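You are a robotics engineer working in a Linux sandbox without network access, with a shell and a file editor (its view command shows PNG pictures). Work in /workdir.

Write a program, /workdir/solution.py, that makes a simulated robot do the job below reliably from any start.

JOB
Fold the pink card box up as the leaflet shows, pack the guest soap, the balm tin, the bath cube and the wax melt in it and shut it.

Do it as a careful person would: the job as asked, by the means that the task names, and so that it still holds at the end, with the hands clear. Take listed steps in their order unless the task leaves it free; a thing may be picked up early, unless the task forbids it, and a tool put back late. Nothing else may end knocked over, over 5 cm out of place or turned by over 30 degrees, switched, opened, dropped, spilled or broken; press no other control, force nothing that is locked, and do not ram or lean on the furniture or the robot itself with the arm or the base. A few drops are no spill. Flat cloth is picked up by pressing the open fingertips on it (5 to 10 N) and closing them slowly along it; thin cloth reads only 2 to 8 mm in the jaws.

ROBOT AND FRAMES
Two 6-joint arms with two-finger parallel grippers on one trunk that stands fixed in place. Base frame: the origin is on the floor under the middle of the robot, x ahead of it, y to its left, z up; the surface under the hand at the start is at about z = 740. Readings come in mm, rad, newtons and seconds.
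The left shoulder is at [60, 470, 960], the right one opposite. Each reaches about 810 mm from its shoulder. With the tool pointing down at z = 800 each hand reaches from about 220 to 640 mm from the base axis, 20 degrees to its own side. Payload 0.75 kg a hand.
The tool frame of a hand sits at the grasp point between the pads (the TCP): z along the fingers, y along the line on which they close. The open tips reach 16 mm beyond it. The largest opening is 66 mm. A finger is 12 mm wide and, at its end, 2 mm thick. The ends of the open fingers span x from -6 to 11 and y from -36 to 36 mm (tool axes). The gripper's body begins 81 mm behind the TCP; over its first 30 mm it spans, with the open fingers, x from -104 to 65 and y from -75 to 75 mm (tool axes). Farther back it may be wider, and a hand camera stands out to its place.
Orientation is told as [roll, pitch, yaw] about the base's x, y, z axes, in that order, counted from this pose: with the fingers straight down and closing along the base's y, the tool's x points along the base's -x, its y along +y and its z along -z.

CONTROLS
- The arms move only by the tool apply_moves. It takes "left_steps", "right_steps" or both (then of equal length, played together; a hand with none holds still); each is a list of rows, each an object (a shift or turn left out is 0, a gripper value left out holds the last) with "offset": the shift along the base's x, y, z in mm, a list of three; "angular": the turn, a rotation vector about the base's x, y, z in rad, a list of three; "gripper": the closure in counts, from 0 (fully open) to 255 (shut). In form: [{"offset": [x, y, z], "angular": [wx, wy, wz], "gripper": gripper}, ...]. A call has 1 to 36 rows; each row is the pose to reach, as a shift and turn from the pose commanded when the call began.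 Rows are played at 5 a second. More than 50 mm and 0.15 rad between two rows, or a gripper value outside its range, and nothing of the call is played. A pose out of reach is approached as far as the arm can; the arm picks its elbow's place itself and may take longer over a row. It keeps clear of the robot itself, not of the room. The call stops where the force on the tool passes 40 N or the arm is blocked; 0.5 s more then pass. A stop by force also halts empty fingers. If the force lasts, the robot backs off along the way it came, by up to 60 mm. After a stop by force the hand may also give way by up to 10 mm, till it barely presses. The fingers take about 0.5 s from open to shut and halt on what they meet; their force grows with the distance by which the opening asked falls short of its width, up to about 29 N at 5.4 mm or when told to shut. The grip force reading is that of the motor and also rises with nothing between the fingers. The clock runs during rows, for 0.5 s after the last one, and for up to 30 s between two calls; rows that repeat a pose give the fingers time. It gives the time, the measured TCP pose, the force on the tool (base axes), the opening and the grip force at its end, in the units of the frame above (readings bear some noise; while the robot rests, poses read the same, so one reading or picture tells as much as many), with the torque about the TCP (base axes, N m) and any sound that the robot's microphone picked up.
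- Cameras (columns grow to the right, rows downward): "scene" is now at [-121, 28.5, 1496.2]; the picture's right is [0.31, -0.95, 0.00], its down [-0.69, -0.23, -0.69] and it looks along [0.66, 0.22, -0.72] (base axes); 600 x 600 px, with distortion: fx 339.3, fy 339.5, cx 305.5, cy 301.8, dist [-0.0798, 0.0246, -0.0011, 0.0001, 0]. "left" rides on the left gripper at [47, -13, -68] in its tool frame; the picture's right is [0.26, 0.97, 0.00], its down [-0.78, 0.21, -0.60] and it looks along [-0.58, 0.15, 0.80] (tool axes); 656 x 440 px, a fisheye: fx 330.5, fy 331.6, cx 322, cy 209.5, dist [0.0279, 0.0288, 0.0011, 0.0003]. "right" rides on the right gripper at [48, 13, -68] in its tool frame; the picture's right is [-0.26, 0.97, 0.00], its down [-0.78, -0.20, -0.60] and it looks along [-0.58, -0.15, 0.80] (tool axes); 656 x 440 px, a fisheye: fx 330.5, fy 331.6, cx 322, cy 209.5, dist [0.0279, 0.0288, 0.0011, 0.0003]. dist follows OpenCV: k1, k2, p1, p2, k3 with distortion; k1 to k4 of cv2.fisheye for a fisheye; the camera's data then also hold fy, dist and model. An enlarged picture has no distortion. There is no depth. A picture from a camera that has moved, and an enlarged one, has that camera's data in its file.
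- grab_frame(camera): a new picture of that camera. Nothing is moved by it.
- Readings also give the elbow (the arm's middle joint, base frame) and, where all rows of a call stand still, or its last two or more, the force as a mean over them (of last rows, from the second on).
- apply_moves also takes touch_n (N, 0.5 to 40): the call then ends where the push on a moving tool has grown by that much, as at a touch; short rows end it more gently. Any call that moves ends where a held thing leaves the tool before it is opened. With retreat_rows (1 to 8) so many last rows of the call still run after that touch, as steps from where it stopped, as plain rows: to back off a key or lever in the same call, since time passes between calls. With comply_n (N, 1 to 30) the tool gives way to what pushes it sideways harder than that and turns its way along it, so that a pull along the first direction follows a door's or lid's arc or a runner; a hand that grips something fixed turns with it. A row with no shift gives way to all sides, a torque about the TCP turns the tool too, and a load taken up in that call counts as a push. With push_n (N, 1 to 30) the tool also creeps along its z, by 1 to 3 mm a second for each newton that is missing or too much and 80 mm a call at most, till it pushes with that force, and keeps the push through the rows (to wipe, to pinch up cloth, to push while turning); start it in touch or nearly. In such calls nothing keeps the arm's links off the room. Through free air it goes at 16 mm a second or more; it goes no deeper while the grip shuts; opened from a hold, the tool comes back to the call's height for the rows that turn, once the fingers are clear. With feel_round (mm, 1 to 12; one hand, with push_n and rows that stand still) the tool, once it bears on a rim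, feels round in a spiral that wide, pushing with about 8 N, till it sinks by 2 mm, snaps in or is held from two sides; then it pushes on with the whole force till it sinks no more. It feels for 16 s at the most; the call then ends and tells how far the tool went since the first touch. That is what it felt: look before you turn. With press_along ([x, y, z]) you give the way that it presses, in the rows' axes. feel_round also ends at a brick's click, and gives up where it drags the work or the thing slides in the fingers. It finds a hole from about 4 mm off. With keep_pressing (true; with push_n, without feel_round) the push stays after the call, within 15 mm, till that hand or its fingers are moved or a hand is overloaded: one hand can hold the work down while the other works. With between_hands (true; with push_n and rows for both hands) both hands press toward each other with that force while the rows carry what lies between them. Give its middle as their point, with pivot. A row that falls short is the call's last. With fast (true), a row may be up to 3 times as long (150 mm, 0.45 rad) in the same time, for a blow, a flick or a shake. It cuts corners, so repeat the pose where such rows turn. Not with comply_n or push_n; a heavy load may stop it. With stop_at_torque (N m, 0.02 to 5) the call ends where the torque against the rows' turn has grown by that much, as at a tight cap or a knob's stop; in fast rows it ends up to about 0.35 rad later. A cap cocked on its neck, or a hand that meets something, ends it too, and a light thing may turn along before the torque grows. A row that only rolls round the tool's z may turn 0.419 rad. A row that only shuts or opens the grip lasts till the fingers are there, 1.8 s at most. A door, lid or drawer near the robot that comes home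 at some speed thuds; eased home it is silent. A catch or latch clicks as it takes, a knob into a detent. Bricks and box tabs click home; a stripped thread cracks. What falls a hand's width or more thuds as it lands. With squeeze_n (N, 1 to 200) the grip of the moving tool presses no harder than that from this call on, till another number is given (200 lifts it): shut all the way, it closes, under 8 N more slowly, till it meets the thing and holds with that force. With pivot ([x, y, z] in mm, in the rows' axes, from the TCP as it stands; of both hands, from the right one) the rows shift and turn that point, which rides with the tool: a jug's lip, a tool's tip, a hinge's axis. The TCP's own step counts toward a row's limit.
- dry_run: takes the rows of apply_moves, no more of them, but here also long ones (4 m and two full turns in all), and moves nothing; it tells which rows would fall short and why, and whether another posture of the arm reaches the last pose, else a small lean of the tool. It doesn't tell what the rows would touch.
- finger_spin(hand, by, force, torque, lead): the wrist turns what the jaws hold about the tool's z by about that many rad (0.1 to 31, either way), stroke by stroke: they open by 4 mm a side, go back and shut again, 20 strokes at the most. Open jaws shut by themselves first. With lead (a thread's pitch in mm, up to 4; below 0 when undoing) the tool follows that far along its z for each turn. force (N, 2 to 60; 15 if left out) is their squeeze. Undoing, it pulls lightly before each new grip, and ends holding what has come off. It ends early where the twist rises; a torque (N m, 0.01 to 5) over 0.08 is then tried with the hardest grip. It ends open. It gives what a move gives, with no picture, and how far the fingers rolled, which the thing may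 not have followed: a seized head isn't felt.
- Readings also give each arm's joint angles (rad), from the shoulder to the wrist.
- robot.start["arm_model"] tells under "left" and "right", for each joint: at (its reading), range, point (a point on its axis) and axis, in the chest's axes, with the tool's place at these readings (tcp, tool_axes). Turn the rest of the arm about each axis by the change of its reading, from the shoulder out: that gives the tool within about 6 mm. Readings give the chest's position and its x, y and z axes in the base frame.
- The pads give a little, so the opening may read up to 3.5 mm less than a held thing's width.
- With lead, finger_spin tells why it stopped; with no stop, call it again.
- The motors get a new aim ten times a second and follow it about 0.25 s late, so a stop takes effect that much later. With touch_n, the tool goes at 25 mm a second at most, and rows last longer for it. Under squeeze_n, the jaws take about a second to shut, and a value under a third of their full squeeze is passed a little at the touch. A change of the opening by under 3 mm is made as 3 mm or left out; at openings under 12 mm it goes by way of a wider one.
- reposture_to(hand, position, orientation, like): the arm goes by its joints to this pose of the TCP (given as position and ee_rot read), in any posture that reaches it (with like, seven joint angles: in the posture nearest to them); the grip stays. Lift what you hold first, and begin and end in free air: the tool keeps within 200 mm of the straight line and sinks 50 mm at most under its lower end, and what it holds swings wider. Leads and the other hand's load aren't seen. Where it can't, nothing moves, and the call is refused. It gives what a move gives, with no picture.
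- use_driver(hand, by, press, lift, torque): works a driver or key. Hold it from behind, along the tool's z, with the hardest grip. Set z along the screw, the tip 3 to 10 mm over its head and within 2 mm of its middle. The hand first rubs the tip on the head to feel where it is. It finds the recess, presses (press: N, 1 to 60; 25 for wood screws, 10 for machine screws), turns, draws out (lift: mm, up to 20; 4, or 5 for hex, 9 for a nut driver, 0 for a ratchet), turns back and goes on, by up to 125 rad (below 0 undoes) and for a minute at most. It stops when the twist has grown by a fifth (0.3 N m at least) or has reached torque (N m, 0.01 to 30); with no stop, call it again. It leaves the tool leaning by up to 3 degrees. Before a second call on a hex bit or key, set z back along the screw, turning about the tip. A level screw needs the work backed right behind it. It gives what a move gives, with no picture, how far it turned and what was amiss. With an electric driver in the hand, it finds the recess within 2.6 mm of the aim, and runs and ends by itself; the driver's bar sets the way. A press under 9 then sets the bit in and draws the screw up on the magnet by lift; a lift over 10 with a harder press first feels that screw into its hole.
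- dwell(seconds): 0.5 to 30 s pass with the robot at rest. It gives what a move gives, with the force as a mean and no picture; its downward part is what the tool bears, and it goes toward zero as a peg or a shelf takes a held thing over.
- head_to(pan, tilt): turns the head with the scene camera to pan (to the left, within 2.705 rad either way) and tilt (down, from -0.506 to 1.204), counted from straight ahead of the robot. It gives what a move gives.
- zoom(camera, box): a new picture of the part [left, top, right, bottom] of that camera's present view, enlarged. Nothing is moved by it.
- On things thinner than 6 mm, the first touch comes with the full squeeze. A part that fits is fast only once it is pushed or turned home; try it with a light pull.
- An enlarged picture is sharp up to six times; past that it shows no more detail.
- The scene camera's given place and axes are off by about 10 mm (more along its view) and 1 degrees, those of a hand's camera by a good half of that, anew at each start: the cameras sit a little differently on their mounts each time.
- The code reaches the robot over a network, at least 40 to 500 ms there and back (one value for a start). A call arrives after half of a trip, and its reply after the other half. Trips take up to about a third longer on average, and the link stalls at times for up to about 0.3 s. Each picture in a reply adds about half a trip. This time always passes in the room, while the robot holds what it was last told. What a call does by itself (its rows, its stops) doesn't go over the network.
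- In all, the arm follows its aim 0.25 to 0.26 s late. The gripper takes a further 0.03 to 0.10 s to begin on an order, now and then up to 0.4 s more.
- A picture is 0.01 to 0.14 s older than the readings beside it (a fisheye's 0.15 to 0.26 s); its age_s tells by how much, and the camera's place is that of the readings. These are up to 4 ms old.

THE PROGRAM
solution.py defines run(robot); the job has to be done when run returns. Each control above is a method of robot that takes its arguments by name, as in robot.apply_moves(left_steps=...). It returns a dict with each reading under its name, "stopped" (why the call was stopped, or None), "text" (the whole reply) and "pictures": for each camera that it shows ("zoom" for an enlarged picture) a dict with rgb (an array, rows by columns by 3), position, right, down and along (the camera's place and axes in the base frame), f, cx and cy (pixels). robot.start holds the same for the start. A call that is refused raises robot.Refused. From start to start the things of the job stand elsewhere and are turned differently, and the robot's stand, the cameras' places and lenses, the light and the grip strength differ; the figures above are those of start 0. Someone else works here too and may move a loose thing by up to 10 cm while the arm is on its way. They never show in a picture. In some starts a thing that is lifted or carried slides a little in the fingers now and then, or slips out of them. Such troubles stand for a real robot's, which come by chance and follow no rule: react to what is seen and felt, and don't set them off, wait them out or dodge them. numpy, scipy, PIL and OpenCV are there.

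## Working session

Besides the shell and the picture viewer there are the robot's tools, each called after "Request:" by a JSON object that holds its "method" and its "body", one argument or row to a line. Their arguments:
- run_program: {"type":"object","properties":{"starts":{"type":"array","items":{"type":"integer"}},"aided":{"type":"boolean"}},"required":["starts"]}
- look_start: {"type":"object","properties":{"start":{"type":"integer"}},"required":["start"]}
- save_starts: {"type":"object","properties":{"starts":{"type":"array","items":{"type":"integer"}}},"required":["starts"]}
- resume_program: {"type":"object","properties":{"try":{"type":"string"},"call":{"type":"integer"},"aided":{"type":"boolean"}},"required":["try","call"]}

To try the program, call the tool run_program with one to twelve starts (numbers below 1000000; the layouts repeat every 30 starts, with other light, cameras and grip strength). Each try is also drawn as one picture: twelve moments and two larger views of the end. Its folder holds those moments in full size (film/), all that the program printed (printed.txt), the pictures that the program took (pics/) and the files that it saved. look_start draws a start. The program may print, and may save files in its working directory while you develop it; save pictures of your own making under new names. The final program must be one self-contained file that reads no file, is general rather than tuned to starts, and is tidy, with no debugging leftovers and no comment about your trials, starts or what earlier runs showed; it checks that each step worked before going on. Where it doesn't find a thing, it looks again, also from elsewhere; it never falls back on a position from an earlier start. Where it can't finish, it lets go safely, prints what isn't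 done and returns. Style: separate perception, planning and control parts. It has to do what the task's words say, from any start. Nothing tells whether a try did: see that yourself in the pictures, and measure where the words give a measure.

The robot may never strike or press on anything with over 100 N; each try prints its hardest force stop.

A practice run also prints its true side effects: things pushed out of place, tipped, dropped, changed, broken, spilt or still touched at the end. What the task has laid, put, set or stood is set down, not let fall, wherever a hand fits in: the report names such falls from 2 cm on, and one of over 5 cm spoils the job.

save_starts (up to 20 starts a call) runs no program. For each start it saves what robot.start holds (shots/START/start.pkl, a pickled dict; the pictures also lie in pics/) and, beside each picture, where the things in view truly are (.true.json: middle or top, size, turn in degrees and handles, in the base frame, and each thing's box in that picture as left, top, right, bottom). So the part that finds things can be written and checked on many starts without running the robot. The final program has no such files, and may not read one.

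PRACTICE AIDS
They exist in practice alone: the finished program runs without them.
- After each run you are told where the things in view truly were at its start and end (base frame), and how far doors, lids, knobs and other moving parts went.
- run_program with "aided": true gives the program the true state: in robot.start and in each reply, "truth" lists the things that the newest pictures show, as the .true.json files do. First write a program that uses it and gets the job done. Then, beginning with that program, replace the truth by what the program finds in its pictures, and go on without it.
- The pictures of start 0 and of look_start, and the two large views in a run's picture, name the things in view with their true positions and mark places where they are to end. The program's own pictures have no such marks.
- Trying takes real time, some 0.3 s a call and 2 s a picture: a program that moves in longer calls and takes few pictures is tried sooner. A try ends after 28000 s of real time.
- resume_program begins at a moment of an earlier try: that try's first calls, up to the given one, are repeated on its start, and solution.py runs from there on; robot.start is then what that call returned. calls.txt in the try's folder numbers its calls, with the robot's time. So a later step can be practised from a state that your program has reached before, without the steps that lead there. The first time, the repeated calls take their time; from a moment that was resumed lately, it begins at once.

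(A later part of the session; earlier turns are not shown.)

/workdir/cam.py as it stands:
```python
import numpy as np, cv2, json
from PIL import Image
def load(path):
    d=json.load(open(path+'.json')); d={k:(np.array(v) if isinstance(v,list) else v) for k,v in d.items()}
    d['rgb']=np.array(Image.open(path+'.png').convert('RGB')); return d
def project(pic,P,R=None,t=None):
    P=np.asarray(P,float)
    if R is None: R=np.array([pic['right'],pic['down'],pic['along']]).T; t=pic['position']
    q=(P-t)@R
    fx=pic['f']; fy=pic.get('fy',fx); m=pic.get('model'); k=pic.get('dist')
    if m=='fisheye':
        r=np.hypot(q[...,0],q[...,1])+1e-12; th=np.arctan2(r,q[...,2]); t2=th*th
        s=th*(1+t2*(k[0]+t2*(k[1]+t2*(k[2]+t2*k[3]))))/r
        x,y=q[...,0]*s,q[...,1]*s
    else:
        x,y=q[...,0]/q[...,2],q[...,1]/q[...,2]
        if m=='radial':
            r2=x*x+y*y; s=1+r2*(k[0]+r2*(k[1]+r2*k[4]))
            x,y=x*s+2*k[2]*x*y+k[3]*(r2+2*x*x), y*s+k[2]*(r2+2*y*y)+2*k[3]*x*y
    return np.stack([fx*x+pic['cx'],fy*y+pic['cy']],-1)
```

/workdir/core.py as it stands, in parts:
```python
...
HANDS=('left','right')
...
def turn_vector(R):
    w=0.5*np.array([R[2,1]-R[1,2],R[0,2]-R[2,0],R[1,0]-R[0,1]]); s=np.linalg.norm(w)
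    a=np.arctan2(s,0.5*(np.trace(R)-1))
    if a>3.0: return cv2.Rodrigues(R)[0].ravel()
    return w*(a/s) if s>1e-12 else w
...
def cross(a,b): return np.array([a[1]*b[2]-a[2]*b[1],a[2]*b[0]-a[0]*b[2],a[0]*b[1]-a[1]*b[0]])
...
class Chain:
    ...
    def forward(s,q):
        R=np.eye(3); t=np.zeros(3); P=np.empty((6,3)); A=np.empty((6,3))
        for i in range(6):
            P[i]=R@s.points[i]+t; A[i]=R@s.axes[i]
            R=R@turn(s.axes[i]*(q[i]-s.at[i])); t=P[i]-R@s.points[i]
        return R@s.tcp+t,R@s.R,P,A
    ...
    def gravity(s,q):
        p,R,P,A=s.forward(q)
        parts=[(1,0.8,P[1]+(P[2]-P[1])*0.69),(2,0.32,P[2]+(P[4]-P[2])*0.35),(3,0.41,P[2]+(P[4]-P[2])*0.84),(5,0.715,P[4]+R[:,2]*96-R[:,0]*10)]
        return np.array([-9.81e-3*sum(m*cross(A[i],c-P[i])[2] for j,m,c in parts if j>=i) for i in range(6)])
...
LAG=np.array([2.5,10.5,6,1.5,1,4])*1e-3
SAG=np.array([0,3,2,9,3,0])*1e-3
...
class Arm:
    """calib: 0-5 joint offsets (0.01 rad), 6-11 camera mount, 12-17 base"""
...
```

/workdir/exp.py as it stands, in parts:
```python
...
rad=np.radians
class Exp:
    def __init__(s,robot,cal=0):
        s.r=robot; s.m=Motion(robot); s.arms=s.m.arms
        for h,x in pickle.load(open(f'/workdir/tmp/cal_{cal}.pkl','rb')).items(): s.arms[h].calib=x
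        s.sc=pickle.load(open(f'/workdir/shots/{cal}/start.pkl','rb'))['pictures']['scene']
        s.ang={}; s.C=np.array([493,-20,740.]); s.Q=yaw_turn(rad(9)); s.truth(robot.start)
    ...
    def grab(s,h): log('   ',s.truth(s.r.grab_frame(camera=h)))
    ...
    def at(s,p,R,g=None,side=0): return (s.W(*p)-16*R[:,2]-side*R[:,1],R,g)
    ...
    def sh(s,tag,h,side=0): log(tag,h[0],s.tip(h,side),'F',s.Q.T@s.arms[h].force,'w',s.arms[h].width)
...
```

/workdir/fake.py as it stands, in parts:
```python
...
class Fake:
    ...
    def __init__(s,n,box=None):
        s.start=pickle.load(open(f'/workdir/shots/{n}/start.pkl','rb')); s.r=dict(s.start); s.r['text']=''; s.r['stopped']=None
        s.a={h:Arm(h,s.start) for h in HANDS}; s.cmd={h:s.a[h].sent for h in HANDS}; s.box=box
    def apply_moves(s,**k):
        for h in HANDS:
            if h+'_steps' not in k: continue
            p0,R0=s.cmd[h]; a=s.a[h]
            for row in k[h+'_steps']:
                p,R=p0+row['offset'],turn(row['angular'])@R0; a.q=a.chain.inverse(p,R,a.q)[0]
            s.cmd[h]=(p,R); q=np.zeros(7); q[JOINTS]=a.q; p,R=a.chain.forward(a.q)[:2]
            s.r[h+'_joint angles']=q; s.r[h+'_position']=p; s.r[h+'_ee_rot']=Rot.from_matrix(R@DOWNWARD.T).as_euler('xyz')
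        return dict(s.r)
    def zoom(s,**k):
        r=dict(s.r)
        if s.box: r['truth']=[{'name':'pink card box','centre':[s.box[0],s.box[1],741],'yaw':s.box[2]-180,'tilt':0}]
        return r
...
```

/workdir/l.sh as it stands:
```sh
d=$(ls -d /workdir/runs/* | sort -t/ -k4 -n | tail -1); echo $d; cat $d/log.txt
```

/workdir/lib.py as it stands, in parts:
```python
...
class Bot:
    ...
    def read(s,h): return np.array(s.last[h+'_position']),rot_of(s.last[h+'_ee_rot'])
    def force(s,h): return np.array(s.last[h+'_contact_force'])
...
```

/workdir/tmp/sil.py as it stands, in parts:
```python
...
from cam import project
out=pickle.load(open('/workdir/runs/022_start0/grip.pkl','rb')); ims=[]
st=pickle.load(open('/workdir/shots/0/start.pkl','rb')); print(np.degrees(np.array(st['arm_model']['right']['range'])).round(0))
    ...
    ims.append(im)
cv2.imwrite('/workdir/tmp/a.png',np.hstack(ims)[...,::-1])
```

```bash
cd /workdir && cat > tmp/fitk.py <<'E'
import sys,pickle; sys.path.insert(0,'/workdir')
from core import *
np.set_printoptions(suppress=True,precision=2,linewidth=200)
for st in (0,4):
    rec,ch=pickle.load(open(f'/workdir/runs/023_start{st}/rec.pkl','rb'))
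    for h in HANDS:
        D=[];T=[];G=[];Wy=[];prev=None;Q=[]
        for hh,aim,q,f,m,sent in rec:
            if hh!=h: continue
            p,R,P,A=ch[h].forward(q); tau=-(np.cross(A,p-P)@f*1e-3+A@m)
            D.append(aim-q);T.append(tau);G.append(ch[h].gravity(q));Wy.append(np.sign(aim-prev) if prev is not None else 0*q);prev=aim;Q.append(q)
        D,T,G,Wy,Q=map(np.array,(D,T,G,Wy,Q))
        print(st,h)
        for j in range(6):
            X=np.c_[T[:,j],G[:,j] if j else 0*G[:,j],np.ones(len(D))]; c=np.linalg.lstsq(X,D[:,j],rcond=None)[0]
            X2=np.c_[Wy[:,j],Wy[:,j]*abs(G[:,j]),np.ones(len(D))][1:]; c2=np.linalg.lstsq(X2,T[1:,j],rcond=None)[0]
            print('  j',j,'Kp %.0f sag %.2f c %.2f res %.2f mrad'%(1/c[0],c[1]*1e3,c[2]*1e3,np.std(D[:,j]-X@c)*1e3),'| fric',c2,'res %.2f'%np.std(T[1:,j]-X2@c2),'g',G[:,j].min().round(1),G[:,j].max().round(1))
E
python3 tmp/fitk.py
```

```text
0 left
  j 0 Kp 389 sag 0.00 c 0.63 res 4.27 mrad | fric [ 0.25  0.   -0.09] res 0.55 g -0.0 -0.0
  j 1 Kp 1505 sag 1.89 c -27.60 res 8.61 mrad | fric [ 0.52 -0.13 -0.28] res 0.48 g 3.2 8.8
  j 2 Kp 390 sag -0.98 c -1.03 res 4.63 mrad | fric [-1.58  1.46  0.02] res 0.57 g 2.3 3.4
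  j 3 Kp -137 sag -28.78 c 0.38 res 5.53 mrad | fric [ 0.04 -0.44  0.04] res 0.20 g -0.4 0.2
  j 4 Kp 7190 sag -19.15 c -1.75 res 4.61 mrad | fric [-1.1  -1.57 -0.32] res 1.14 g -0.4 0.3
  j 5 Kp 16 sag 13.36 c -0.06 res 7.13 mrad | fric [0.06 0.19 0.  ] res 0.04 g -0.0 0.0
0 right
  j 0 Kp 680 sag 0.00 c 1.41 res 3.83 mrad | fric [ 0.31  0.   -0.03] res 0.56 g -0.0 -0.0
  j 1 Kp 372 sag 3.13 c -37.79 res 8.84 mrad | fric [ 0.41 -0.05 -0.31] res 0.67 g 2.5 8.9
  j 2 Kp 277 sag -7.88 c 12.02 res 5.41 mrad | fric [ 0.33  0.66 -0.06] res 0.73 g 2.4 3.4
  j 3 Kp 171 sag -7.35 c -2.56 res 6.26 mrad | fric [ 0.05 -0.29  0.06] res 0.24 g -0.3 0.3
  j 4 Kp -1315 sag -11.16 c 7.39 res 4.83 mrad | fric [-0.65 -1.16  0.09] res 1.36 g -0.3 0.4
  j 5 Kp 26 sag -5.65 c 11.61 res 7.29 mrad | fric [ 0.05  1.19 -0.01] res 0.06 g -0.0 0.0
4 left
  j 0 Kp 208 sag 0.00 c 0.79 res 5.52 mrad | fric [ 0.31  0.   -0.04] res 0.55 g -0.0 -0.0
  j 1 Kp 430 sag 2.90 c -33.94 res 7.80 mrad | fric [ 1.02 -0.2  -0.24] res 0.59 g 3.2 8.8
  j 2 Kp 375 sag -2.43 c -0.50 res 3.88 mrad | fric [-0.96  1.21 -0.09] res 0.80 g 2.2 3.4
  j 3 Kp -1135 sag -2.03 c 0.52 res 4.37 mrad | fric [ 0.04 -0.75  0.07] res 0.23 g -0.4 0.2
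  j 4 Kp 4502 sag -12.43 c 4.13 res 3.84 mrad | fric [-1.11 -1.7  -0.37] res 1.12 g -0.4 0.3
  j 5 Kp 16 sag -34.34 c 3.98 res 5.28 mrad | fric [ 0.09  0.4  -0.  ] res 0.05 g -0.0 0.0
4 right
  j 0 Kp 281 sag 0.00 c 0.81 res 4.96 mrad | fric [ 0.39  0.   -0.01] res 0.52 g -0.0 -0.0
  j 1 Kp 681 sag 2.83 c -35.42 res 8.12 mrad | fric [ 0.74 -0.11 -0.3 ] res 0.76 g 2.5 8.9
  j 2 Kp 336 sag -6.24 c 8.90 res 3.93 mrad | fric [-0.18  0.89 -0.08] res 0.74 g 2.4 3.4
  j 3 Kp 136 sag -15.66 c -3.77 res 5.34 mrad | fric [ 0.01 -0.29  0.06] res 0.28 g -0.3 0.3
  j 4 Kp -48206 sag -14.19 c 4.27 res 4.43 mrad | fric [-0.54 -1.73  0.07] res 1.41 g -0.3 0.4
  j 5 Kp 52 sag -19.11 c 9.21 res 5.33 mrad | fric [0.04 1.78 0.  ] res 0.06 g -0.0 0.0
```

```bash
cd /workdir && cat > tmp/fitk.py <<'E'
import sys,pickle; sys.path.insert(0,'/workdir')
from core import *
np.set_printoptions(suppress=True,precision=1,linewidth=200)
for st in (0,4):
    rec,ch=pickle.load(open(f'/workdir/runs/023_start{st}/rec.pkl','rb'))
    S=pickle.load(open(f'/workdir/shots/{st}/start.pkl','rb'))
    for h in HANDS:
      for mode in ('way','tau','force'):
        X=[];Y=[];prev=None
        for hh,aim,q,f,m,sent in rec:
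            if hh!=h: continue
            p,R,P,A=ch[h].forward(q); Jv=np.cross(A,p-P); tau=-(Jv@f*1e-3+(A@m if mode=='tau' else 0)); J=np.r_[Jv.T,200*A.T]*1e-3
            if prev is not None:
                w=np.clip((aim-prev)/.02,-1,1); g=ch[h].gravity(q)
                X.append(np.c_[np.eye(6)[:,:3],J*w,(J*g)[:,1:5],*([] if mode=='way' else [J*tau])]); Y.append(np.r_[sent[0]-p,200*turn_vector(sent[1]@R.T)])
            prev=aim
        X=np.vstack(X);Y=np.hstack(Y); c=np.linalg.lstsq(X,Y,rcond=None)[0]; r=(Y-X@c).reshape(-1,6)
        a=Arm(h,S)
        print(st,h,mode,'cmd0-read0',a.sent[0]-c[:3]-S[h+'_position'],'lag',c[3:9],'sag',c[9:13],'k',c[13:],'res',r.std(0))
E
python3 tmp/fitk.py
```

```text
0 left way cmd0-read0 [ 1.1 -0.4  5.5] lag [ 3.4 11.1  7.8  1.9  1.4  5. ] sag [ -2.5  -3.1 -13.9 -12. ] k [] res [0.7 0.8 1.  0.5 0.6 0.5]
0 left tau cmd0-read0 [ 1.  -0.4  5.6] lag [ 3.5 10.9  9.5  1.6  1.8  2.9] sag [ -2.7  -2.9 -11.9 -13.9] k [-0.8 -1.  -0.8 -0.8  0.8 31. ] res [0.7 0.8 0.9 0.5 0.6 0.5]
0 left force cmd0-read0 [ 1.  -0.4  5.5] lag [ 3.5 10.8  9.5  2.   1.8  4.8] sag [ -2.7  -2.9 -12.7 -13.8] k [   -0.7    -0.9    -0.7    -0.1     0.7 -1429.8] res [0.6 0.8 0.9 0.5 0.6 0.5]
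0 right way cmd0-read0 [-0.6 -1.  11.6] lag [ 2.8 10.2  7.2 -0.3  1.   4.8] sag [ -2.7  -2.2 -18.8 -10.2] k [] res [0.8 0.7 1.  0.7 0.8 0.7]
0 right tau cmd0-read0 [-0.7 -1.  11.7] lag [ 3.2 10.4  7.5 -0.5  0.9  3.7] sag [ -2.8  -2.2 -18.1 -11. ] k [-1.2 -0.5 -0.1  1.5  0.2 14.5] res [0.8 0.6 0.9 0.7 0.8 0.6]
0 right force cmd0-read0 [-0.7 -1.  11.6] lag [ 3.3 10.4  7.4 -0.3  0.9  4.7] sag [ -2.8  -2.1 -18.  -11. ] k [  -1.2   -0.5   -0.1    1.9    0.2 -248.6] res [0.8 0.6 0.9 0.7 0.8 0.7]
4 left way cmd0-read0 [ 1.7 -0.7  7.6] lag [ 5.5 10.5  7.9  1.6  1.7  5.4] sag [ -2.3  -3.  -11.5  -5.2] k [] res [0.7 0.6 0.9 0.6 0.6 0.6]
4 left tau cmd0-read0 [ 1.7 -0.6  7.7] lag [ 5.6 10.6  6.5  1.6  1.8  3.6] sag [-2.4 -2.9 -9.1 -6.9] k [-0.3 -0.7  0.5  2.3  0.3 18.4] res [0.6 0.6 0.9 0.6 0.6 0.6]
4 left force cmd0-read0 [ 1.7 -0.6  7.7] lag [ 5.6 10.6  6.6  2.   1.8  5.2] sag [-2.4 -2.9 -9.3 -7. ] k [   -0.3    -0.6     0.5     3.3     0.3 -1163.7] res [0.6 0.6 0.9 0.6 0.5 0.6]
4 right way cmd0-read0 [-0.1 -0.1  9.3] lag [ 4.2 10.5  7.7  0.5  1.5  4.1] sag [ -2.6  -2.6 -17.1 -12. ] k [] res [0.7 1.  1.2 0.7 0.7 0.5]
4 right tau cmd0-read0 [-0.2 -0.1  9.4] lag [ 4.4 10.5  8.3  0.5  1.6  2.2] sag [ -2.7  -2.6 -16.  -12.4] k [-0.2 -0.4 -0.3  2.9  0.3 24. ] res [0.7 1.  1.2 0.7 0.7 0.5]
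4 right force cmd0-read0 [-0.2 -0.1  9.4] lag [ 4.4 10.6  8.3  0.8  1.6  4. ] sag [ -2.7  -2.5 -16.2 -12.5] k [ -0.2  -0.5  -0.3   4.    0.3 575.8] res [0.7 1.  1.2 0.7 0.7 0.5]
```

```bash
cd /workdir
cat > tmp/top.py <<'E'
import sys,pickle,json; sys.path.insert(0,'/workdir')
from core import *
from cam import project
ims=[]
for n in range(30):
    S=pickle.load(open(f'/workdir/shots/{n}/start.pkl','rb')); pic=S['pictures']['scene']
    s=3.0; yy,xx=np.meshgrid(np.arange(450,-510,-s),np.arange(780,100,-s))
    P=np.stack([xx,yy,740+0*xx],-1); uv=np.array(project(pic,P.reshape(-1,3))); uv=uv.reshape(*xx.shape,2) if uv.shape[-1]==2 else uv.T.reshape(*xx.shape,2)
    im=cv2.remap(np.asarray(pic['rgb']),uv[...,0].astype('f4'),uv[...,1].astype('f4'),cv2.INTER_LINEAR)
    for x in (200,300,400,500,600,700): cv2.line(im,(0,int((780-x)/s)),(320,int((780-x)/s)),(0,255,255) if x==400 else (0,140,200),1)
    for y in (-200,0,200): cv2.line(im,(int((450-y)/s),0),(int((450-y)/s),240),(0,255,255) if y==0 else (0,140,200),1)
    cv2.putText(im,str(n),(3,16),0,.6,(255,255,0),2); ims.append(im)
cv2.imwrite('/workdir/tmp/a.png',np.vstack([np.hstack(ims[i:i+5]) for i in range(0,30,5)])[...,::-1])
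a=Arm('right',S); p,R,P,A=a.chain.forward(np.zeros(6)); np.set_printoptions(suppress=True,precision=3); print(p,R,P,A,sep='\n')
E
python3 tmp/top.py
```

```text
[ 119.461 -470.076 1759.739]
[[ 1.    -0.001 -0.001]
 [ 0.001  1.    -0.   ]
 [ 0.001  0.     1.   ]]
[[  60.    -470.     911.9  ]
 [  60.    -470.     960.   ]
 [ 119.512 -469.964 1259.982]
 [ 119.553 -469.971 1460.034]
 [ 119.525 -469.965 1559.988]
 [ 119.508 -470.066 1664.715]]
[[ 0.  0.  1.]
 [-0.  1.  0.]
 [-0.  1. -0.]
 [ 0.  0.  1.]
 [-0.  1.  0.]
 [ 0. -0.  1.]]
```

View /workdir/tmp/a.png

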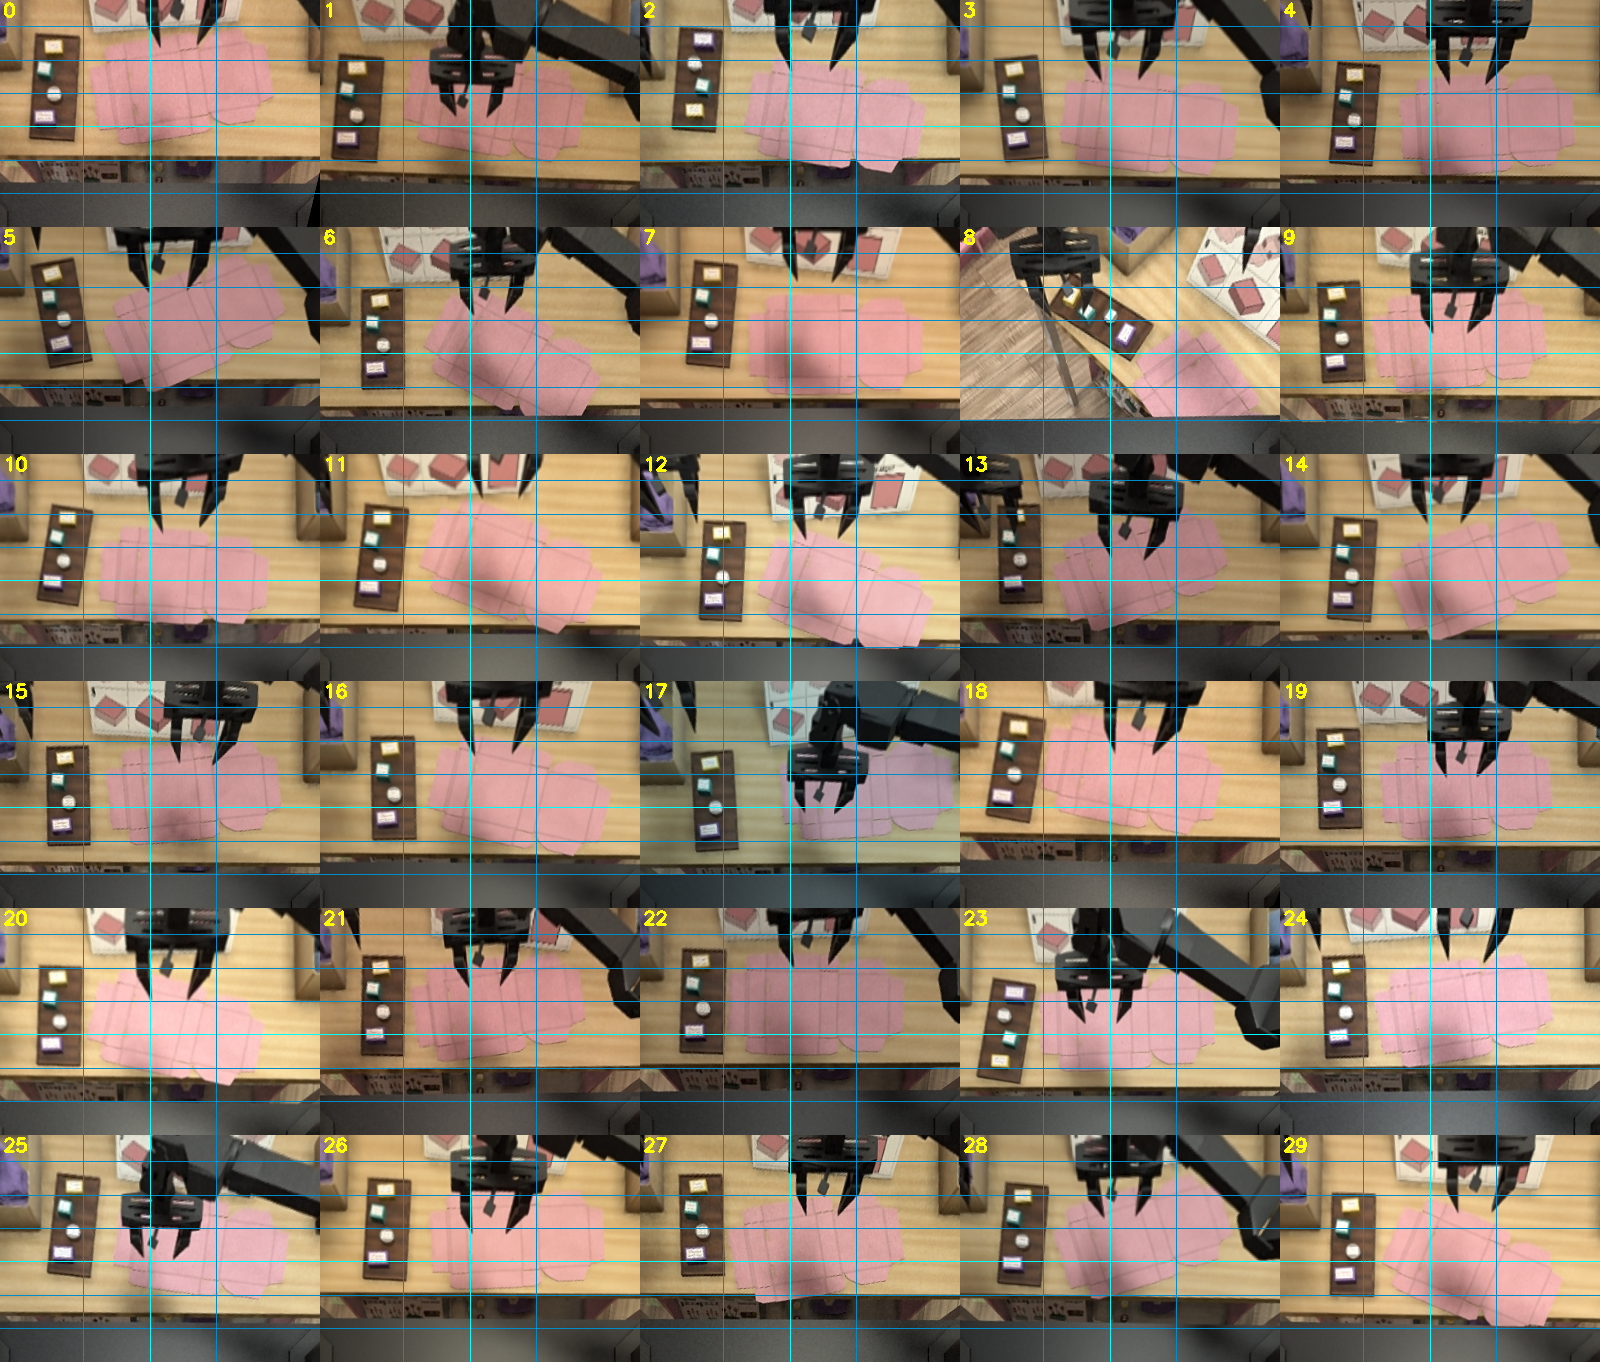

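```bash
cd /workdir && cp core.py core_old.py && cat > core.py <<'E'
import numpy as np, cv2
UP=np.array([0.,0.,1.])
DOWNWARD=np.diag([-1.,1.,-1.])
HANDS=('left','right')
def unit(v):
    v=np.asarray(v,float); return v/np.linalg.norm(v)
def turn(v): return cv2.Rodrigues(np.asarray(v,float))[0]
def turn_vector(R):
    w=0.5*np.array([R[2,1]-R[1,2],R[0,2]-R[2,0],R[1,0]-R[0,1]]); s=np.linalg.norm(w)
    a=np.arctan2(s,0.5*(np.trace(R)-1))
    if a>3.0: return cv2.Rodrigues(R)[0].ravel()
    return w*(a/s) if s>1e-12 else w
def yaw_turn(a): return turn([0,0,a])
def cross(a,b): return np.array([a[1]*b[2]-a[2]*b[1],a[2]*b[0]-a[0]*b[2],a[0]*b[1]-a[1]*b[0]])
def tool(z,y):
    z=unit(z); y=np.asarray(y,float); y=unit(y-z*(y@z)); return np.array([cross(y,z),y,z]).T
def wrap(a): return (a+np.pi)%(2*np.pi)-np.pi
JOINTS=[0,1,3,4,5,6]
class Chain:
    def __init__(s,m,chest):
        s.at=np.array(m['at'])[JOINTS]; s.limits=np.array(m['range'])[JOINTS]
        s.points=np.array(m['point'])[JOINTS]+chest; s.axes=np.array([unit(a) for a in np.array(m['axis'])[JOINTS]])
        s.tcp=np.array(m['tcp'])+chest; U,_,V=np.linalg.svd(np.array(m['tool_axes']).T); s.R=U@V
        tcp,_,P,_=s.forward(np.zeros(6))
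        s.shoulder=P[1]; s.upper=np.linalg.norm(P[2]-P[1]); s.crook=np.arctan2(P[2,0]-P[1,0],P[2,2]-P[1,2])
        s.fore=np.linalg.norm(P[4]-P[2]); s.hand=np.linalg.norm(tcp-P[4])
    def forward(s,q):
        R=np.eye(3); t=np.zeros(3); P=np.empty((6,3)); A=np.empty((6,3))
        for i in range(6):
            P[i]=R@s.points[i]+t; A[i]=R@s.axes[i]
            R=R@turn(s.axes[i]*(q[i]-s.at[i])); t=P[i]-R@s.points[i]
        return R@s.tcp+t,R@s.R,P,A
    def inverse(s,p,R):
        """Joint angles with the elbow up and the wrist bent down, and the room (rad) left to the nearest limit."""
        w=p-s.hand*R[:,2]-s.shoulder; d=np.linalg.norm(w)
        c=(d*d-s.upper**2-s.fore**2)/(2*s.upper*s.fore); bend=np.arccos(np.clip(c,-1,1))
        rise=np.arctan2(np.hypot(w[0],w[1]),w[2])-np.arctan2(s.fore*np.sin(bend),s.upper+s.fore*np.cos(bend))
        q=np.array([np.arctan2(w[1],w[0]),rise-s.crook,bend+s.crook,0,0,0])
        M=turn([0,-q[1]-q[2],0])@yaw_turn(-q[0])@R
        q[3:]=np.arctan2(M[1,2],M[0,2]),np.arccos(np.clip(M[2,2],-1,1)),np.arctan2(M[2,1],-M[2,0])
        room=min((q-s.limits[:,0]).min(),(s.limits[:,1]-q).min(),q[4]-0.15,bend-0.15 if c<1 else 1-c-0.15)
        return q,room
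    def gravity(s,q):
        p,R,P,A=s.forward(q)
        parts=[(1,0.8,P[1]+(P[2]-P[1])*0.69),(2,0.32,P[2]+(P[4]-P[2])*0.35),(3,0.41,P[2]+(P[4]-P[2])*0.84),(5,0.715,P[4]+R[:,2]*96-R[:,0]*10)]
        return np.array([-9.81e-3*sum(m*cross(A[i],c-P[i])[2] for j,m,c in parts if j>=i) for i in range(6)])
BASE_PIVOT=np.array([400.,0,800])
LAG=np.array([4,10.6,7.6,1.2,1.4,4.8])*1e-3
SAG=np.array([0,2.6,2.7,15,11,0])*1e-3
STIFFNESS=np.array([250,265,227,60,120,20.])
class Unreachable(Exception): pass
class Arm:
    """calib: 0-5 joint offsets (0.01 rad), 6-11 camera mount, 12-17 base"""
    def __init__(s,name,start):
        s.name=name; s.chain=Chain(start['arm_model'][name],np.array([0,0,960.]))
        s.calib=np.zeros(18); s.update(start)
        s.aim=s.q.copy(); s.way=np.zeros(6); s.trust=0
        s.sent=(s.read[0]+[0,0,8],DOWNWARD); s.grip=0
    def update(s,r):
        rpy=r[s.name+'_ee_rot']; R=turn([0,0,rpy[2]])@turn([0,rpy[1],0])@turn([rpy[0],0,0])@DOWNWARD
        s.read=(np.array(r[s.name+'_position']),R); s.q=np.array(r[s.name+'_joint angles'])[JOINTS]
        q,room=s.chain.inverse(*s.read)
        if np.abs(q-s.q).max()<0.01: s.q=q
        s.force=np.array(r[s.name+'_contact_force']); s.width=r[s.name+'_width']
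    def true_pose(s,q=None,c=None):
        c=s.calib if c is None else c
        p,R=s.chain.forward((s.q if q is None else q)+c[:6]*.01)[:2]; B=turn(c[12:15]*.01)
        return B@(p-BASE_PIVOT)+BASE_PIVOT+c[15:18],B@R
    def joints_for(s,p,R):
        c=s.calib; B=turn(c[12:15]*.01)
        q,room=s.chain.inverse(B.T@(p-c[15:18]-BASE_PIVOT)+BASE_PIVOT,B.T@R)
        q=q-c[:6]*.01
        return q,min(room,q[4]-0.15,q[2]-s.chain.crook-0.15,*(s.chain.limits[:,1]-q),*(q-s.chain.limits[:,0]))
    def command_for(s,q,force=None):
        s.way=np.clip(s.way+(q-s.aim)/0.002,-1,1); s.aim=q
        q1=q+LAG*s.way-SAG*s.chain.gravity(q)
        if force is not None:
            p,R,P,A=s.chain.forward(q); q1=q1+np.cross(A,p+16*R[:,2]-P)@force*1e-3/STIFFNESS
        return s.chain.forward(q1)[:2]
    def learn(s):
        p,R=s.chain.forward(s.aim)[:2]; p1,R1=s.chain.forward(s.q)[:2]; s.trust+=1; gain=max(1/s.trust,0.15)
        s.sent=(s.sent[0]+gain*(p1-p),turn(gain*turn_vector(R1@R.T))@s.sent[1])
    def camera(s,pic,q,c=None):
        c=s.calib if c is None else c
        p0,R0=s.chain.forward(q)[:2]; p,R=s.true_pose(q,c)
        axes=np.array([pic['right'],pic['down'],pic['along']]).T
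        return R@turn(c[6:9]*.01)@R0.T@axes, p+R@(R0.T@(pic['position']-p0)+c[9:12])
_log=None
def log(*a):
    global _log
    if _log is None: _log=open('log.txt','w'); np.set_printoptions(suppress=True,precision=1,linewidth=200)
    print(*a,file=_log,flush=True)
def between(a,b,t): return a[0]+(b[0]-a[0])*t,turn(turn_vector(b[1]@a[1].T)*t)@a[1]
def steps(a,b,shift,angle): return max(1,int(np.ceil(max(np.linalg.norm(b[0]-a[0])/shift,np.linalg.norm(turn_vector(b[1]@a[1].T))/angle))))
class Motion:
    def __init__(s,robot):
        s.robot=robot; s.arms={h:Arm(h,robot.start) for h in HANDS}; s.reply=robot.start
    def goal(s,h):
        a=s.arms[h]; return a.true_pose(a.aim)
    def joints(s,h,pose):
        q,room=s.arms[h].joints_for(np.asarray(pose[0],float),pose[1])
        if room<0.1: log('  !! room',h,round(room,2),q*57.3)
        if room<0: raise Unreachable(h)
        return q
    def go(s,**goals):
        """free air, by the joints"""
        ends={h:s.joints(h,g) for h,g in goals.items()}
        n=int(max(np.abs((ends[h]-s.arms[h].aim)/[.08,.08,.1,.14,.14,.14]).max() for h in ends))+2
        track={h:[(s.arms[h].aim+(ends[h]-s.arms[h].aim)*t,goals[h][2] if len(goals[h])>2 else None) for t in [*np.linspace(0,1,n+1)[1:],1]] for h in ends}
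        ok=s.play(track,{})
        if ok:
            for h in ends: s.arms[h].learn()
        return ok
    def move(s,step=30,turn_step=0.12,hold=0,force={},**kw):
        paths={h:kw.pop(h) for h in HANDS if h in kw}
        track={h:[] for h in paths}; prev={h:s.goal(h) for h in paths}
        for i in range(max(len(p) for p in paths.values())):
            W={h:paths[h][min(i,len(paths[h])-1)] for h in paths}
            k=max(steps(prev[h],W[h],step,turn_step) for h in paths)
            for h in paths:
                track[h]+=[(s.joints(h,between(prev[h],W[h],j/k)),W[h][2] if len(W[h])>2 else None) for j in range(1,k+1)]; prev[h]=W[h]
        return s.play({h:t+t[-1:]*hold for h,t in track.items()},force,**kw)
    def play(s,track,force,**kw):
        full={h:[] for h in track}; prev={h:s.arms[h].sent for h in track}
        for i in range(len(next(iter(track.values())))):
            W={h:s.arms[h].command_for(track[h][i][0],force.get(h)) for h in track}
            k=max(steps(prev[h],W[h],49,0.148) for h in track)
            for h in track:
                full[h]+=[(*between(prev[h],W[h],j/k),track[h][i][1]) for j in range(1,k+1)]; prev[h]=W[h]
        for i in range(0,len(next(iter(full.values()))),36):
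            args={}
            for h in full:
                a=s.arms[h]; args[h+'_steps']=[]
                for p,R,g in full[h][i:i+36]:
                    row={'offset':(p-a.sent[0]).tolist(),'angular':turn_vector(R@a.sent[1].T).tolist()}
                    if g is not None: row['gripper']=a.grip=int(g)
                    args[h+'_steps'].append(row)
                a.sent=(p,R)
            s.note(s.robot.apply_moves(**args,**kw))
            short='out of reach' in s.reply['text']
            if s.reply['stopped'] or short:
                log('  !! STOPPED',s.reply['stopped'])
                for h in full:
                    a=s.arms[h]; a.aim=a.q.copy(); a.trust=0
                    a.sent=a.command_for(a.q) if short else a.read
                return False
        return True
    def note(s,r):
        s.reply=r
        for a in s.arms.values(): a.update(r)
        for l in r['text'].split('\n'):
            if not l.startswith(('left_','right_','time_s','chest','head pan','stops so far')) and 'joints allow' not in l: log('  text:',l[:300])
E
python3 - <<'E'
s=open('/workdir/fake.py').read()
s=s.replace("a.q=a.chain.inverse(p,R,a.q)[0]","a.q=a.chain.inverse(p,R)[0]")
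s=s.replace("s.cmd[h]=(p,R); q=np.zeros(7)","s.cmd[h]=(p,R); a.q=a.q+SAG*a.chain.gravity(a.q); q=np.zeros(7)")
s=s.replace("        r=dict(s.r)\n","        r=dict(s.r); r['pictures']=dict(r['pictures'],zoom=r['pictures']['scene'])\n")
open('/workdir/fake.py','w').write(s)
E
cat >> exp.py <<'E'
    def go(s,**k): return s.m.go(**k)
E
cat > solution.py <<'E'
import sys; sys.path.insert(0,'/workdir')
from exp import *
def run(robot):
    e=Exp(robot); at=e.at; ar=e.arms['right']
    p=np.array([330,-80,930.]); v=unit(p+[40,-50,50]-e.sc['position']); z=np.array([-.5,.6,-.6]); z=unit(z-v*(z@v))
    out=[]
    for y,g in ((np.cross(z,v),255),(np.cross(z,v),0),(v,0)):
        R=max((tool(z,y),tool(z,-y)),key=lambda R:ar.joints_for(p,R)[1])
        e.go(right=(p,R,g))
        u,w=project(e.sc,p-90*z); r=robot.zoom(camera='scene',box=[int(u-75),int(w-75),int(u+75),int(w+75)])
        out.append((r['pictures']['zoom'],ar.true_pose())); log(ar.true_pose()[0]-p)
    pickle.dump(out,open('grip.pkl','wb'))
    e.go(right=at((-120,-30,120),e.T([0,0,-1],[-1,0,0]),0))
    def P(a,z,g=None,x=-92): return at((x,-30,z),e.T([np.sin(rad(a)),0,-np.cos(rad(a))],[-1,0,0]),g,-29)
    e.go(right=P(4,30,0)); e.sh('above','right',-29)
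    e.move(right=[P(4,3)],hold=1); e.sh('down','right',-33)
    F={'right':np.array([0,0,-14])}
    e.move(right=[P(4,3)],hold=1,force=F); e.sh('press','right',-33); e.grab('right')
    e.move(right=[P(4,3,255)],hold=4,force=F,squeeze_n=7); e.sh('squeeze','right',-29); e.grab('right')
    for a in (0,-5,-10,-20,-30,-40):
        e.move(right=[P(a,3)],turn_step=0.03,hold=1,force=F); e.sh(a,'right',-ar.width/2); e.grab('right')
    e.zoom(half=100)
    e.move(right=[P(-10,3),P(-10,3,0),P(-10,3,0),P(-10,3,0),P(-10,60)],force=F); e.grab('right')
E
python3 fake.py 0
```

```text
  !! room right 0.08 [ 44.6  65.5  40.2  16.8  95.5 -55.3]
  !! room right 0.04 [ 44.2  67.6  36.3  17.7  98.7 -55. ]
  !! room right -0.0 [ 43.9  70.1  31.7  18.6 102.2 -54.5]
fake doneTraceback (most recent call last):
  File "/workdir/fake.py", line 31, in <module>
    try: runpy.run_path('/workdir/solution.py')['run'](Fake(int(sys.argv[1]),box))
         ~~~~~~~~~~~~~~~~~~~~~~~~~~~~~~~~~~~~~~~~~~~~~^^^^^^^^^^^^^^^^^^^^^^^^^^^^
  File "/workdir/solution.py", line 21, in run
    e.move(right=[P(a,3)],turn_step=0.03,hold=1,force=F); e.sh(a,'right',-ar.width/2); e.grab('right')
    ~~~~~~^^^^^^^^^^^^^^^^^^^^^^^^^^^^^^^^^^^^^^^^^^^^^^
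  File "/workdir/exp.py", line 29, in move
    def move(s,**k): return s.m.move(**k)
                            ~~~~~~~~^^^^^
  File "/workdir/core.py", line 121, in move
    track[h]+=[(s.joints(h,between(prev[h],W[h],j/k)),W[h][2] if len(W[h])>2 else None) for j in range(1,k+1)]; prev[h]=W[h]
                ~~~~~~~~^^^^^^^^^^^^^^^^^^^^^^^^^^^^^
  File "/workdir/core.py", line 103, in joints
    if room<0: raise Unreachable(h)
               ^^^^^^^^^^^^^^^^^^^^
core.Unreachable: right
```

```bash
cd /workdir && python3 - <<'E'
s=open('solution.py').read()
s=s.replace("[np.sin(rad(a)),0,-np.cos(rad(a))],[-1,0,0]),g,-29)","[np.sin(rad(a)),0.27,-np.cos(rad(a))],[-np.cos(rad(a)),0,-np.sin(rad(a))]),g,-29)")
s=s.replace("-30,-40)","-30,-38)")
open('solution.py','w').write(s)
E
python3 fake.py 0
```

```text
  !! room right 0.07 [ 38.4  65.8  43.6  32.3  94.4 -59.3]
  !! room right 0.04 [ 38.1  67.7  40.4  33.   97.1 -58.3]
fake done
```

Request:
{"method": "run_program", "body": {
  "starts": [0],
  "aided": true
}}

```text
start 0: the program ran to its end; ended at 40 s after 28 calls; force stops 0; side effects: none; picture: runs/024_start0/film.png
truly, at the start (base frame, mm): pink card box middle [493.0, -20.0, 741.0], turned -171.0 degrees; guest soap middle [393.0, 302.0, 757.0], turned -89.0 degrees; pink card box inside top [493.0, -22.0, 743.0], turned -171.0 degrees; balm tin middle [460.0, 276.0, 755.0], turned -93.0 degrees; bath cube middle [528.0, 303.0, 758.0], turned -100.0 degrees; wax melt middle [594.0, 279.0, 755.0], turned -87.0 degrees; pink card box right side middle [372.0, -40.0, 741.0], turned to 0.0 degrees (shut 90.0, open 0.0); pink card box right front ear middle [355.0, 67.0, 741.0], turned to -0.0 degrees (shut 90.0, open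 0.0); pink card box right back ear middle [390.0, -145.0, 741.0], turned to 0.0 degrees (shut 90.0, open 0.0); pink card box front wall middle [476.0, 86.0, 741.0], turned to -0.0 degrees (shut 90.0, open 0.0); pink card box back wall middle [510.0, -126.0, 741.0], turned to -0.0 degrees (shut 90.0, open 0.0); pink card box wall top middle [471.0, 114.0, 741.0], turned to -0.0 degrees (shut 90.0, open 0.0); treat tray middle [492.0, 281.0, 745.0], turned -93.0 degrees; pink card box inner wall middle [467.0, 142.0, 741.0], turned to -0.0 degrees (shut 90.0, open 0.0); pink card box right lid wing middle [417.0, -248.0, 741.0], turned to 0.0 degrees (shut 90.0, open 0.0); pink card box lid middle [527.0, -227.0, 741.0], turned to 0.0 degrees (shut 90.0, open 0.0)
truly, at the end (base frame, mm): pink card box middle [459.0, -27.0, 741.0], turned -167.0 degrees; guest soap middle [393.0, 302.0, 757.0], turned -89.0 degrees; pink card box inside top [459.0, -28.0, 743.0], turned -167.0 degrees; balm tin middle [460.0, 276.0, 755.0], turned -93.0 degrees; bath cube middle [528.0, 303.0, 758.0], turned -100.0 degrees; wax melt middle [594.0, 279.0, 755.0], turned -87.0 degrees; pink card box right side middle [340.0, -55.0, 742.0], turned to 0.0 degrees (shut 90.0, open 0.0); pink card box right back ear middle [364.0, -159.0, 742.0], turned to 0.2 degrees (shut 90.0, open 0.0); pink card box back wall middle [483.0, -131.0, 742.0], turned to 0.0 degrees (shut 90.0, open 0.0); pink card box right front ear middle [315.0, 50.0, 742.0], turned to 0.1 degrees (shut 90.0, open 0.0); pink card box right lid wing middle [399.0, -259.0, 742.0], turned to 0.0 degrees (shut 90.0, open 0.0); pink card box front wall middle [434.0, 78.0, 742.0], turned to 0.2 degrees (shut 90.0, open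 0.0); pink card box lid middle [507.0, -230.0, 742.0], turned to -0.0 degrees (shut 90.0, open 0.0); pink card box wall top middle [427.0, 106.0, 742.0], turned to -0.1 degrees (shut 90.0, open 0.0); pink card box inner wall middle [421.0, 133.0, 742.0], turned to -0.0 degrees (shut 90.0, open 0.0); pink card box left side middle [578.0, 1.0, 742.0], turned to 0.0 degrees (shut 90.0, open 0.0)
truly, parts that move: pink card box right side turns from 90 (shut) to 0 (open) degrees: 0 at the start, 0 to 6.3 on the way, 0 at the end; pink card box right front ear turns from 90 (shut) to 0 (open) degrees: -0 at the start, -0 to 0.1 on the way, 0.1 at the end; pink card box right back ear turns from 90 (shut) to 0 (open) degrees: 0 at the start, 0 to 0.2 on the way, 0.2 at the end; pink card box front wall turns from 90 (shut) to 0 (open) degrees: -0 at the start, -0 to 0.2 on the way, 0.2 at the end; pink card box back wall turns from 90 (shut) to 0 (open) degrees: -0 at the start, -0 to 0.1 on the way, 0 at the end; pink card box wall top turns from 90 (shut) to 0 (open) degrees: -0 at the start, -0.1 to -0 on the way, -0.1 at the end; pink card box inner wall turns from 90 (shut) to 0 (open) degrees: -0 at the start, -0 to -0 on the way, -0 at the end; pink card box right lid wing turns from 90 (shut) to 0 (open) degrees: 0 at the start, 0 to 0 on the way, 0 at the end
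```

```bash
cd /workdir && sh l.sh && sed -i 's/022_start0/024_start0/' tmp/sil.py && python3 tmp/sil.py | tail -3
```

```text
/workdir/runs/024_start0
[ 0.9 -1.6  2.4]
[ 0.9 -0.9  1.7]
[-0.9 -1.2  2.1]
above r [-92.5 -28.8  30.8] F [1.1 0.9 3. ] w 66.0
down r [-89.3 -28.7   5.5] F [-1.1 -1.1  8.2] w 66.0
press r [-89.  -29.2   5.2] F [ 0.2 -1.1 22.5] w 66.0
    BOX[493.0, -20.0, 741.0],9.0,t0
squeeze r [-99.7 -28.8   3.7] F [-3.8 -1.5 29.1] w 52.0
    BOX[490.0, -20.0, 741.0],9.0,t0
0 r [-99.  -28.9   3.9] F [-8.8 -5.7 19.2] w 47.2
    BOX[491.0, -20.0, 741.0],9.0,t0 right side=2
-5 r [-99.5 -28.7   3.8] F [-8.7 -5.9 19. ] w 47.2
    BOX[491.0, -19.0, 741.0],9.0,t0 right side=6
-10 r [-102.7  -30.3    4.1] F [ 0.1  0.9 11.3] w 26.0
    BOX[487.0, -21.0, 741.0],10.0,t0
-20 r [-119.4  -34.5    4.4] F [-5.1 -3.8  8. ] w 0.0
    BOX[469.0, -28.0, 741.0],11.0,t0
-30 r [-119.   -35.7    4.4] F [-7.5 -5.3  4.5] w 0.0
    BOX[454.0, -34.0, 741.0],12.0,t0
-38 r [-118.7  -35.8    4.6] F [-12.8  -6.4   3.8] w 0.0
    BOX[446.0, -37.0, 741.0],13.0,t0
    BOX[446.0, -37.0, 741.0],13.0,t0
    BOX[459.0, -27.0, 741.0],13.0,t0
[-0.99 -0.    0.11] (600, 600, 3)
[-0.99  0.    0.11] (600, 600, 3)
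[-0.01 -0.99  0.1 ] (600, 600, 3)
```

View /workdir/tmp/a.png

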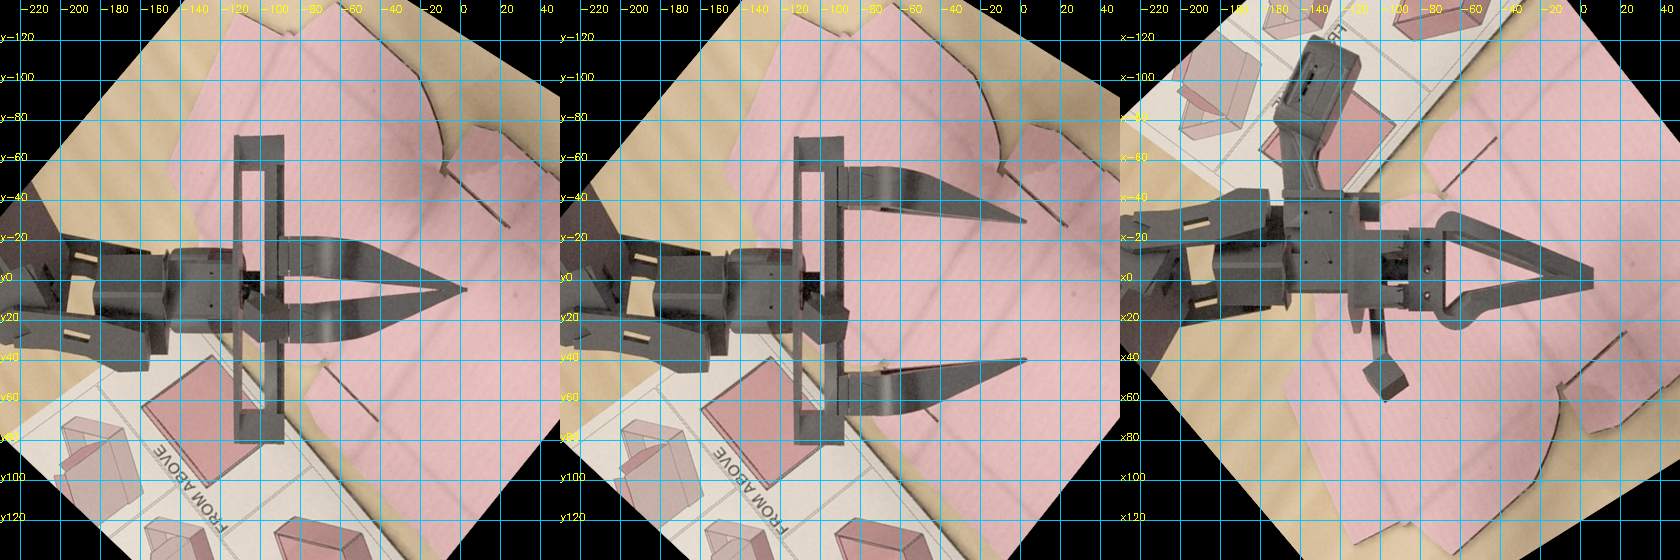

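```bash
cd /workdir
cat > solution.py <<'E'
import sys; sys.path.insert(0,'/workdir')
from exp import *
def run(robot):
    e=Exp(robot); at=e.at; ar=e.arms['right']
    RL=e.T([0.1,-0.45,-0.8],[1,0.2,0]); R=e.T([0,0,-1],[-1,0,0])
    e.go(left=at((0,60,60),RL,255),right=at((-90,-200,60),R,255))
    e.go(left=at((0,60,20),RL,255),right=at((-80,-200,20),R,255))
    e.move(left=[at((0,60,7),RL)],hold=1); e.move(left=[at((0,60,7),RL)],force={'left':np.array([0,0,-22])},hold=1)
    def sweep(z,P,tag,y=-200):
        F={'right':np.array([0,0,-P])}
        e.move(right=[at((-80,y,z+10),R),at((-80,y,z),R)],hold=1)
        for x in (-55,-30,-5,-30,-55,-80):
            e.move(right=[at((x,y,z),R)],force=F,step=5,hold=2); e.sh((tag,P,x),'right')
        e.grab('left')
    sweep(15,0,'free',-80); sweep(3,5,'held',-80); sweep(3,12,'held',-80)
    e.move(left=[at((0,60,40),RL)])
    sweep(3,12,'loose',-80)
E
python3 fake.py 0
```

```text
  !! room left 0.06 [ 30.   33.8 106.8  37.2  12.9 -53.2]
  !! room left 0.01 [ 27.5  32.  110.9  40.7  10.2 -54.9]
  !! room left -0.03 [ 24.8  30.4 114.5  45.7   7.9 -58.3]
fake doneTraceback (most recent call last):
  File "/workdir/fake.py", line 31, in <module>
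    try: runpy.run_path('/workdir/solution.py')['run'](Fake(int(sys.argv[1]),box))
         ~~~~~~~~~~~~~~~~~~~~~~~~~~~~~~~~~~~~~~~~~~~~~^^^^^^^^^^^^^^^^^^^^^^^^^^^^
  File "/workdir/solution.py", line 8, in run
    e.move(left=[at((0,60,7),RL)],hold=1); e.move(left=[at((0,60,7),RL)],force={'left':np.array([0,0,-22])},hold=1)
    ~~~~~~^^^^^^^^^^^^^^^^^^^^^^^^^^^^^^^
  File "/workdir/exp.py", line 29, in move
    def move(s,**k): return s.m.move(**k)
                            ~~~~~~~~^^^^^
  File "/workdir/core.py", line 121, in move
    track[h]+=[(s.joints(h,between(prev[h],W[h],j/k)),W[h][2] if len(W[h])>2 else None) for j in range(1,k+1)]; prev[h]=W[h]
                ~~~~~~~~^^^^^^^^^^^^^^^^^^^^^^^^^^^^^
  File "/workdir/core.py", line 103, in joints
    if room<0: raise Unreachable(h)
               ^^^^^^^^^^^^^^^^^^^^
core.Unreachable: left
```

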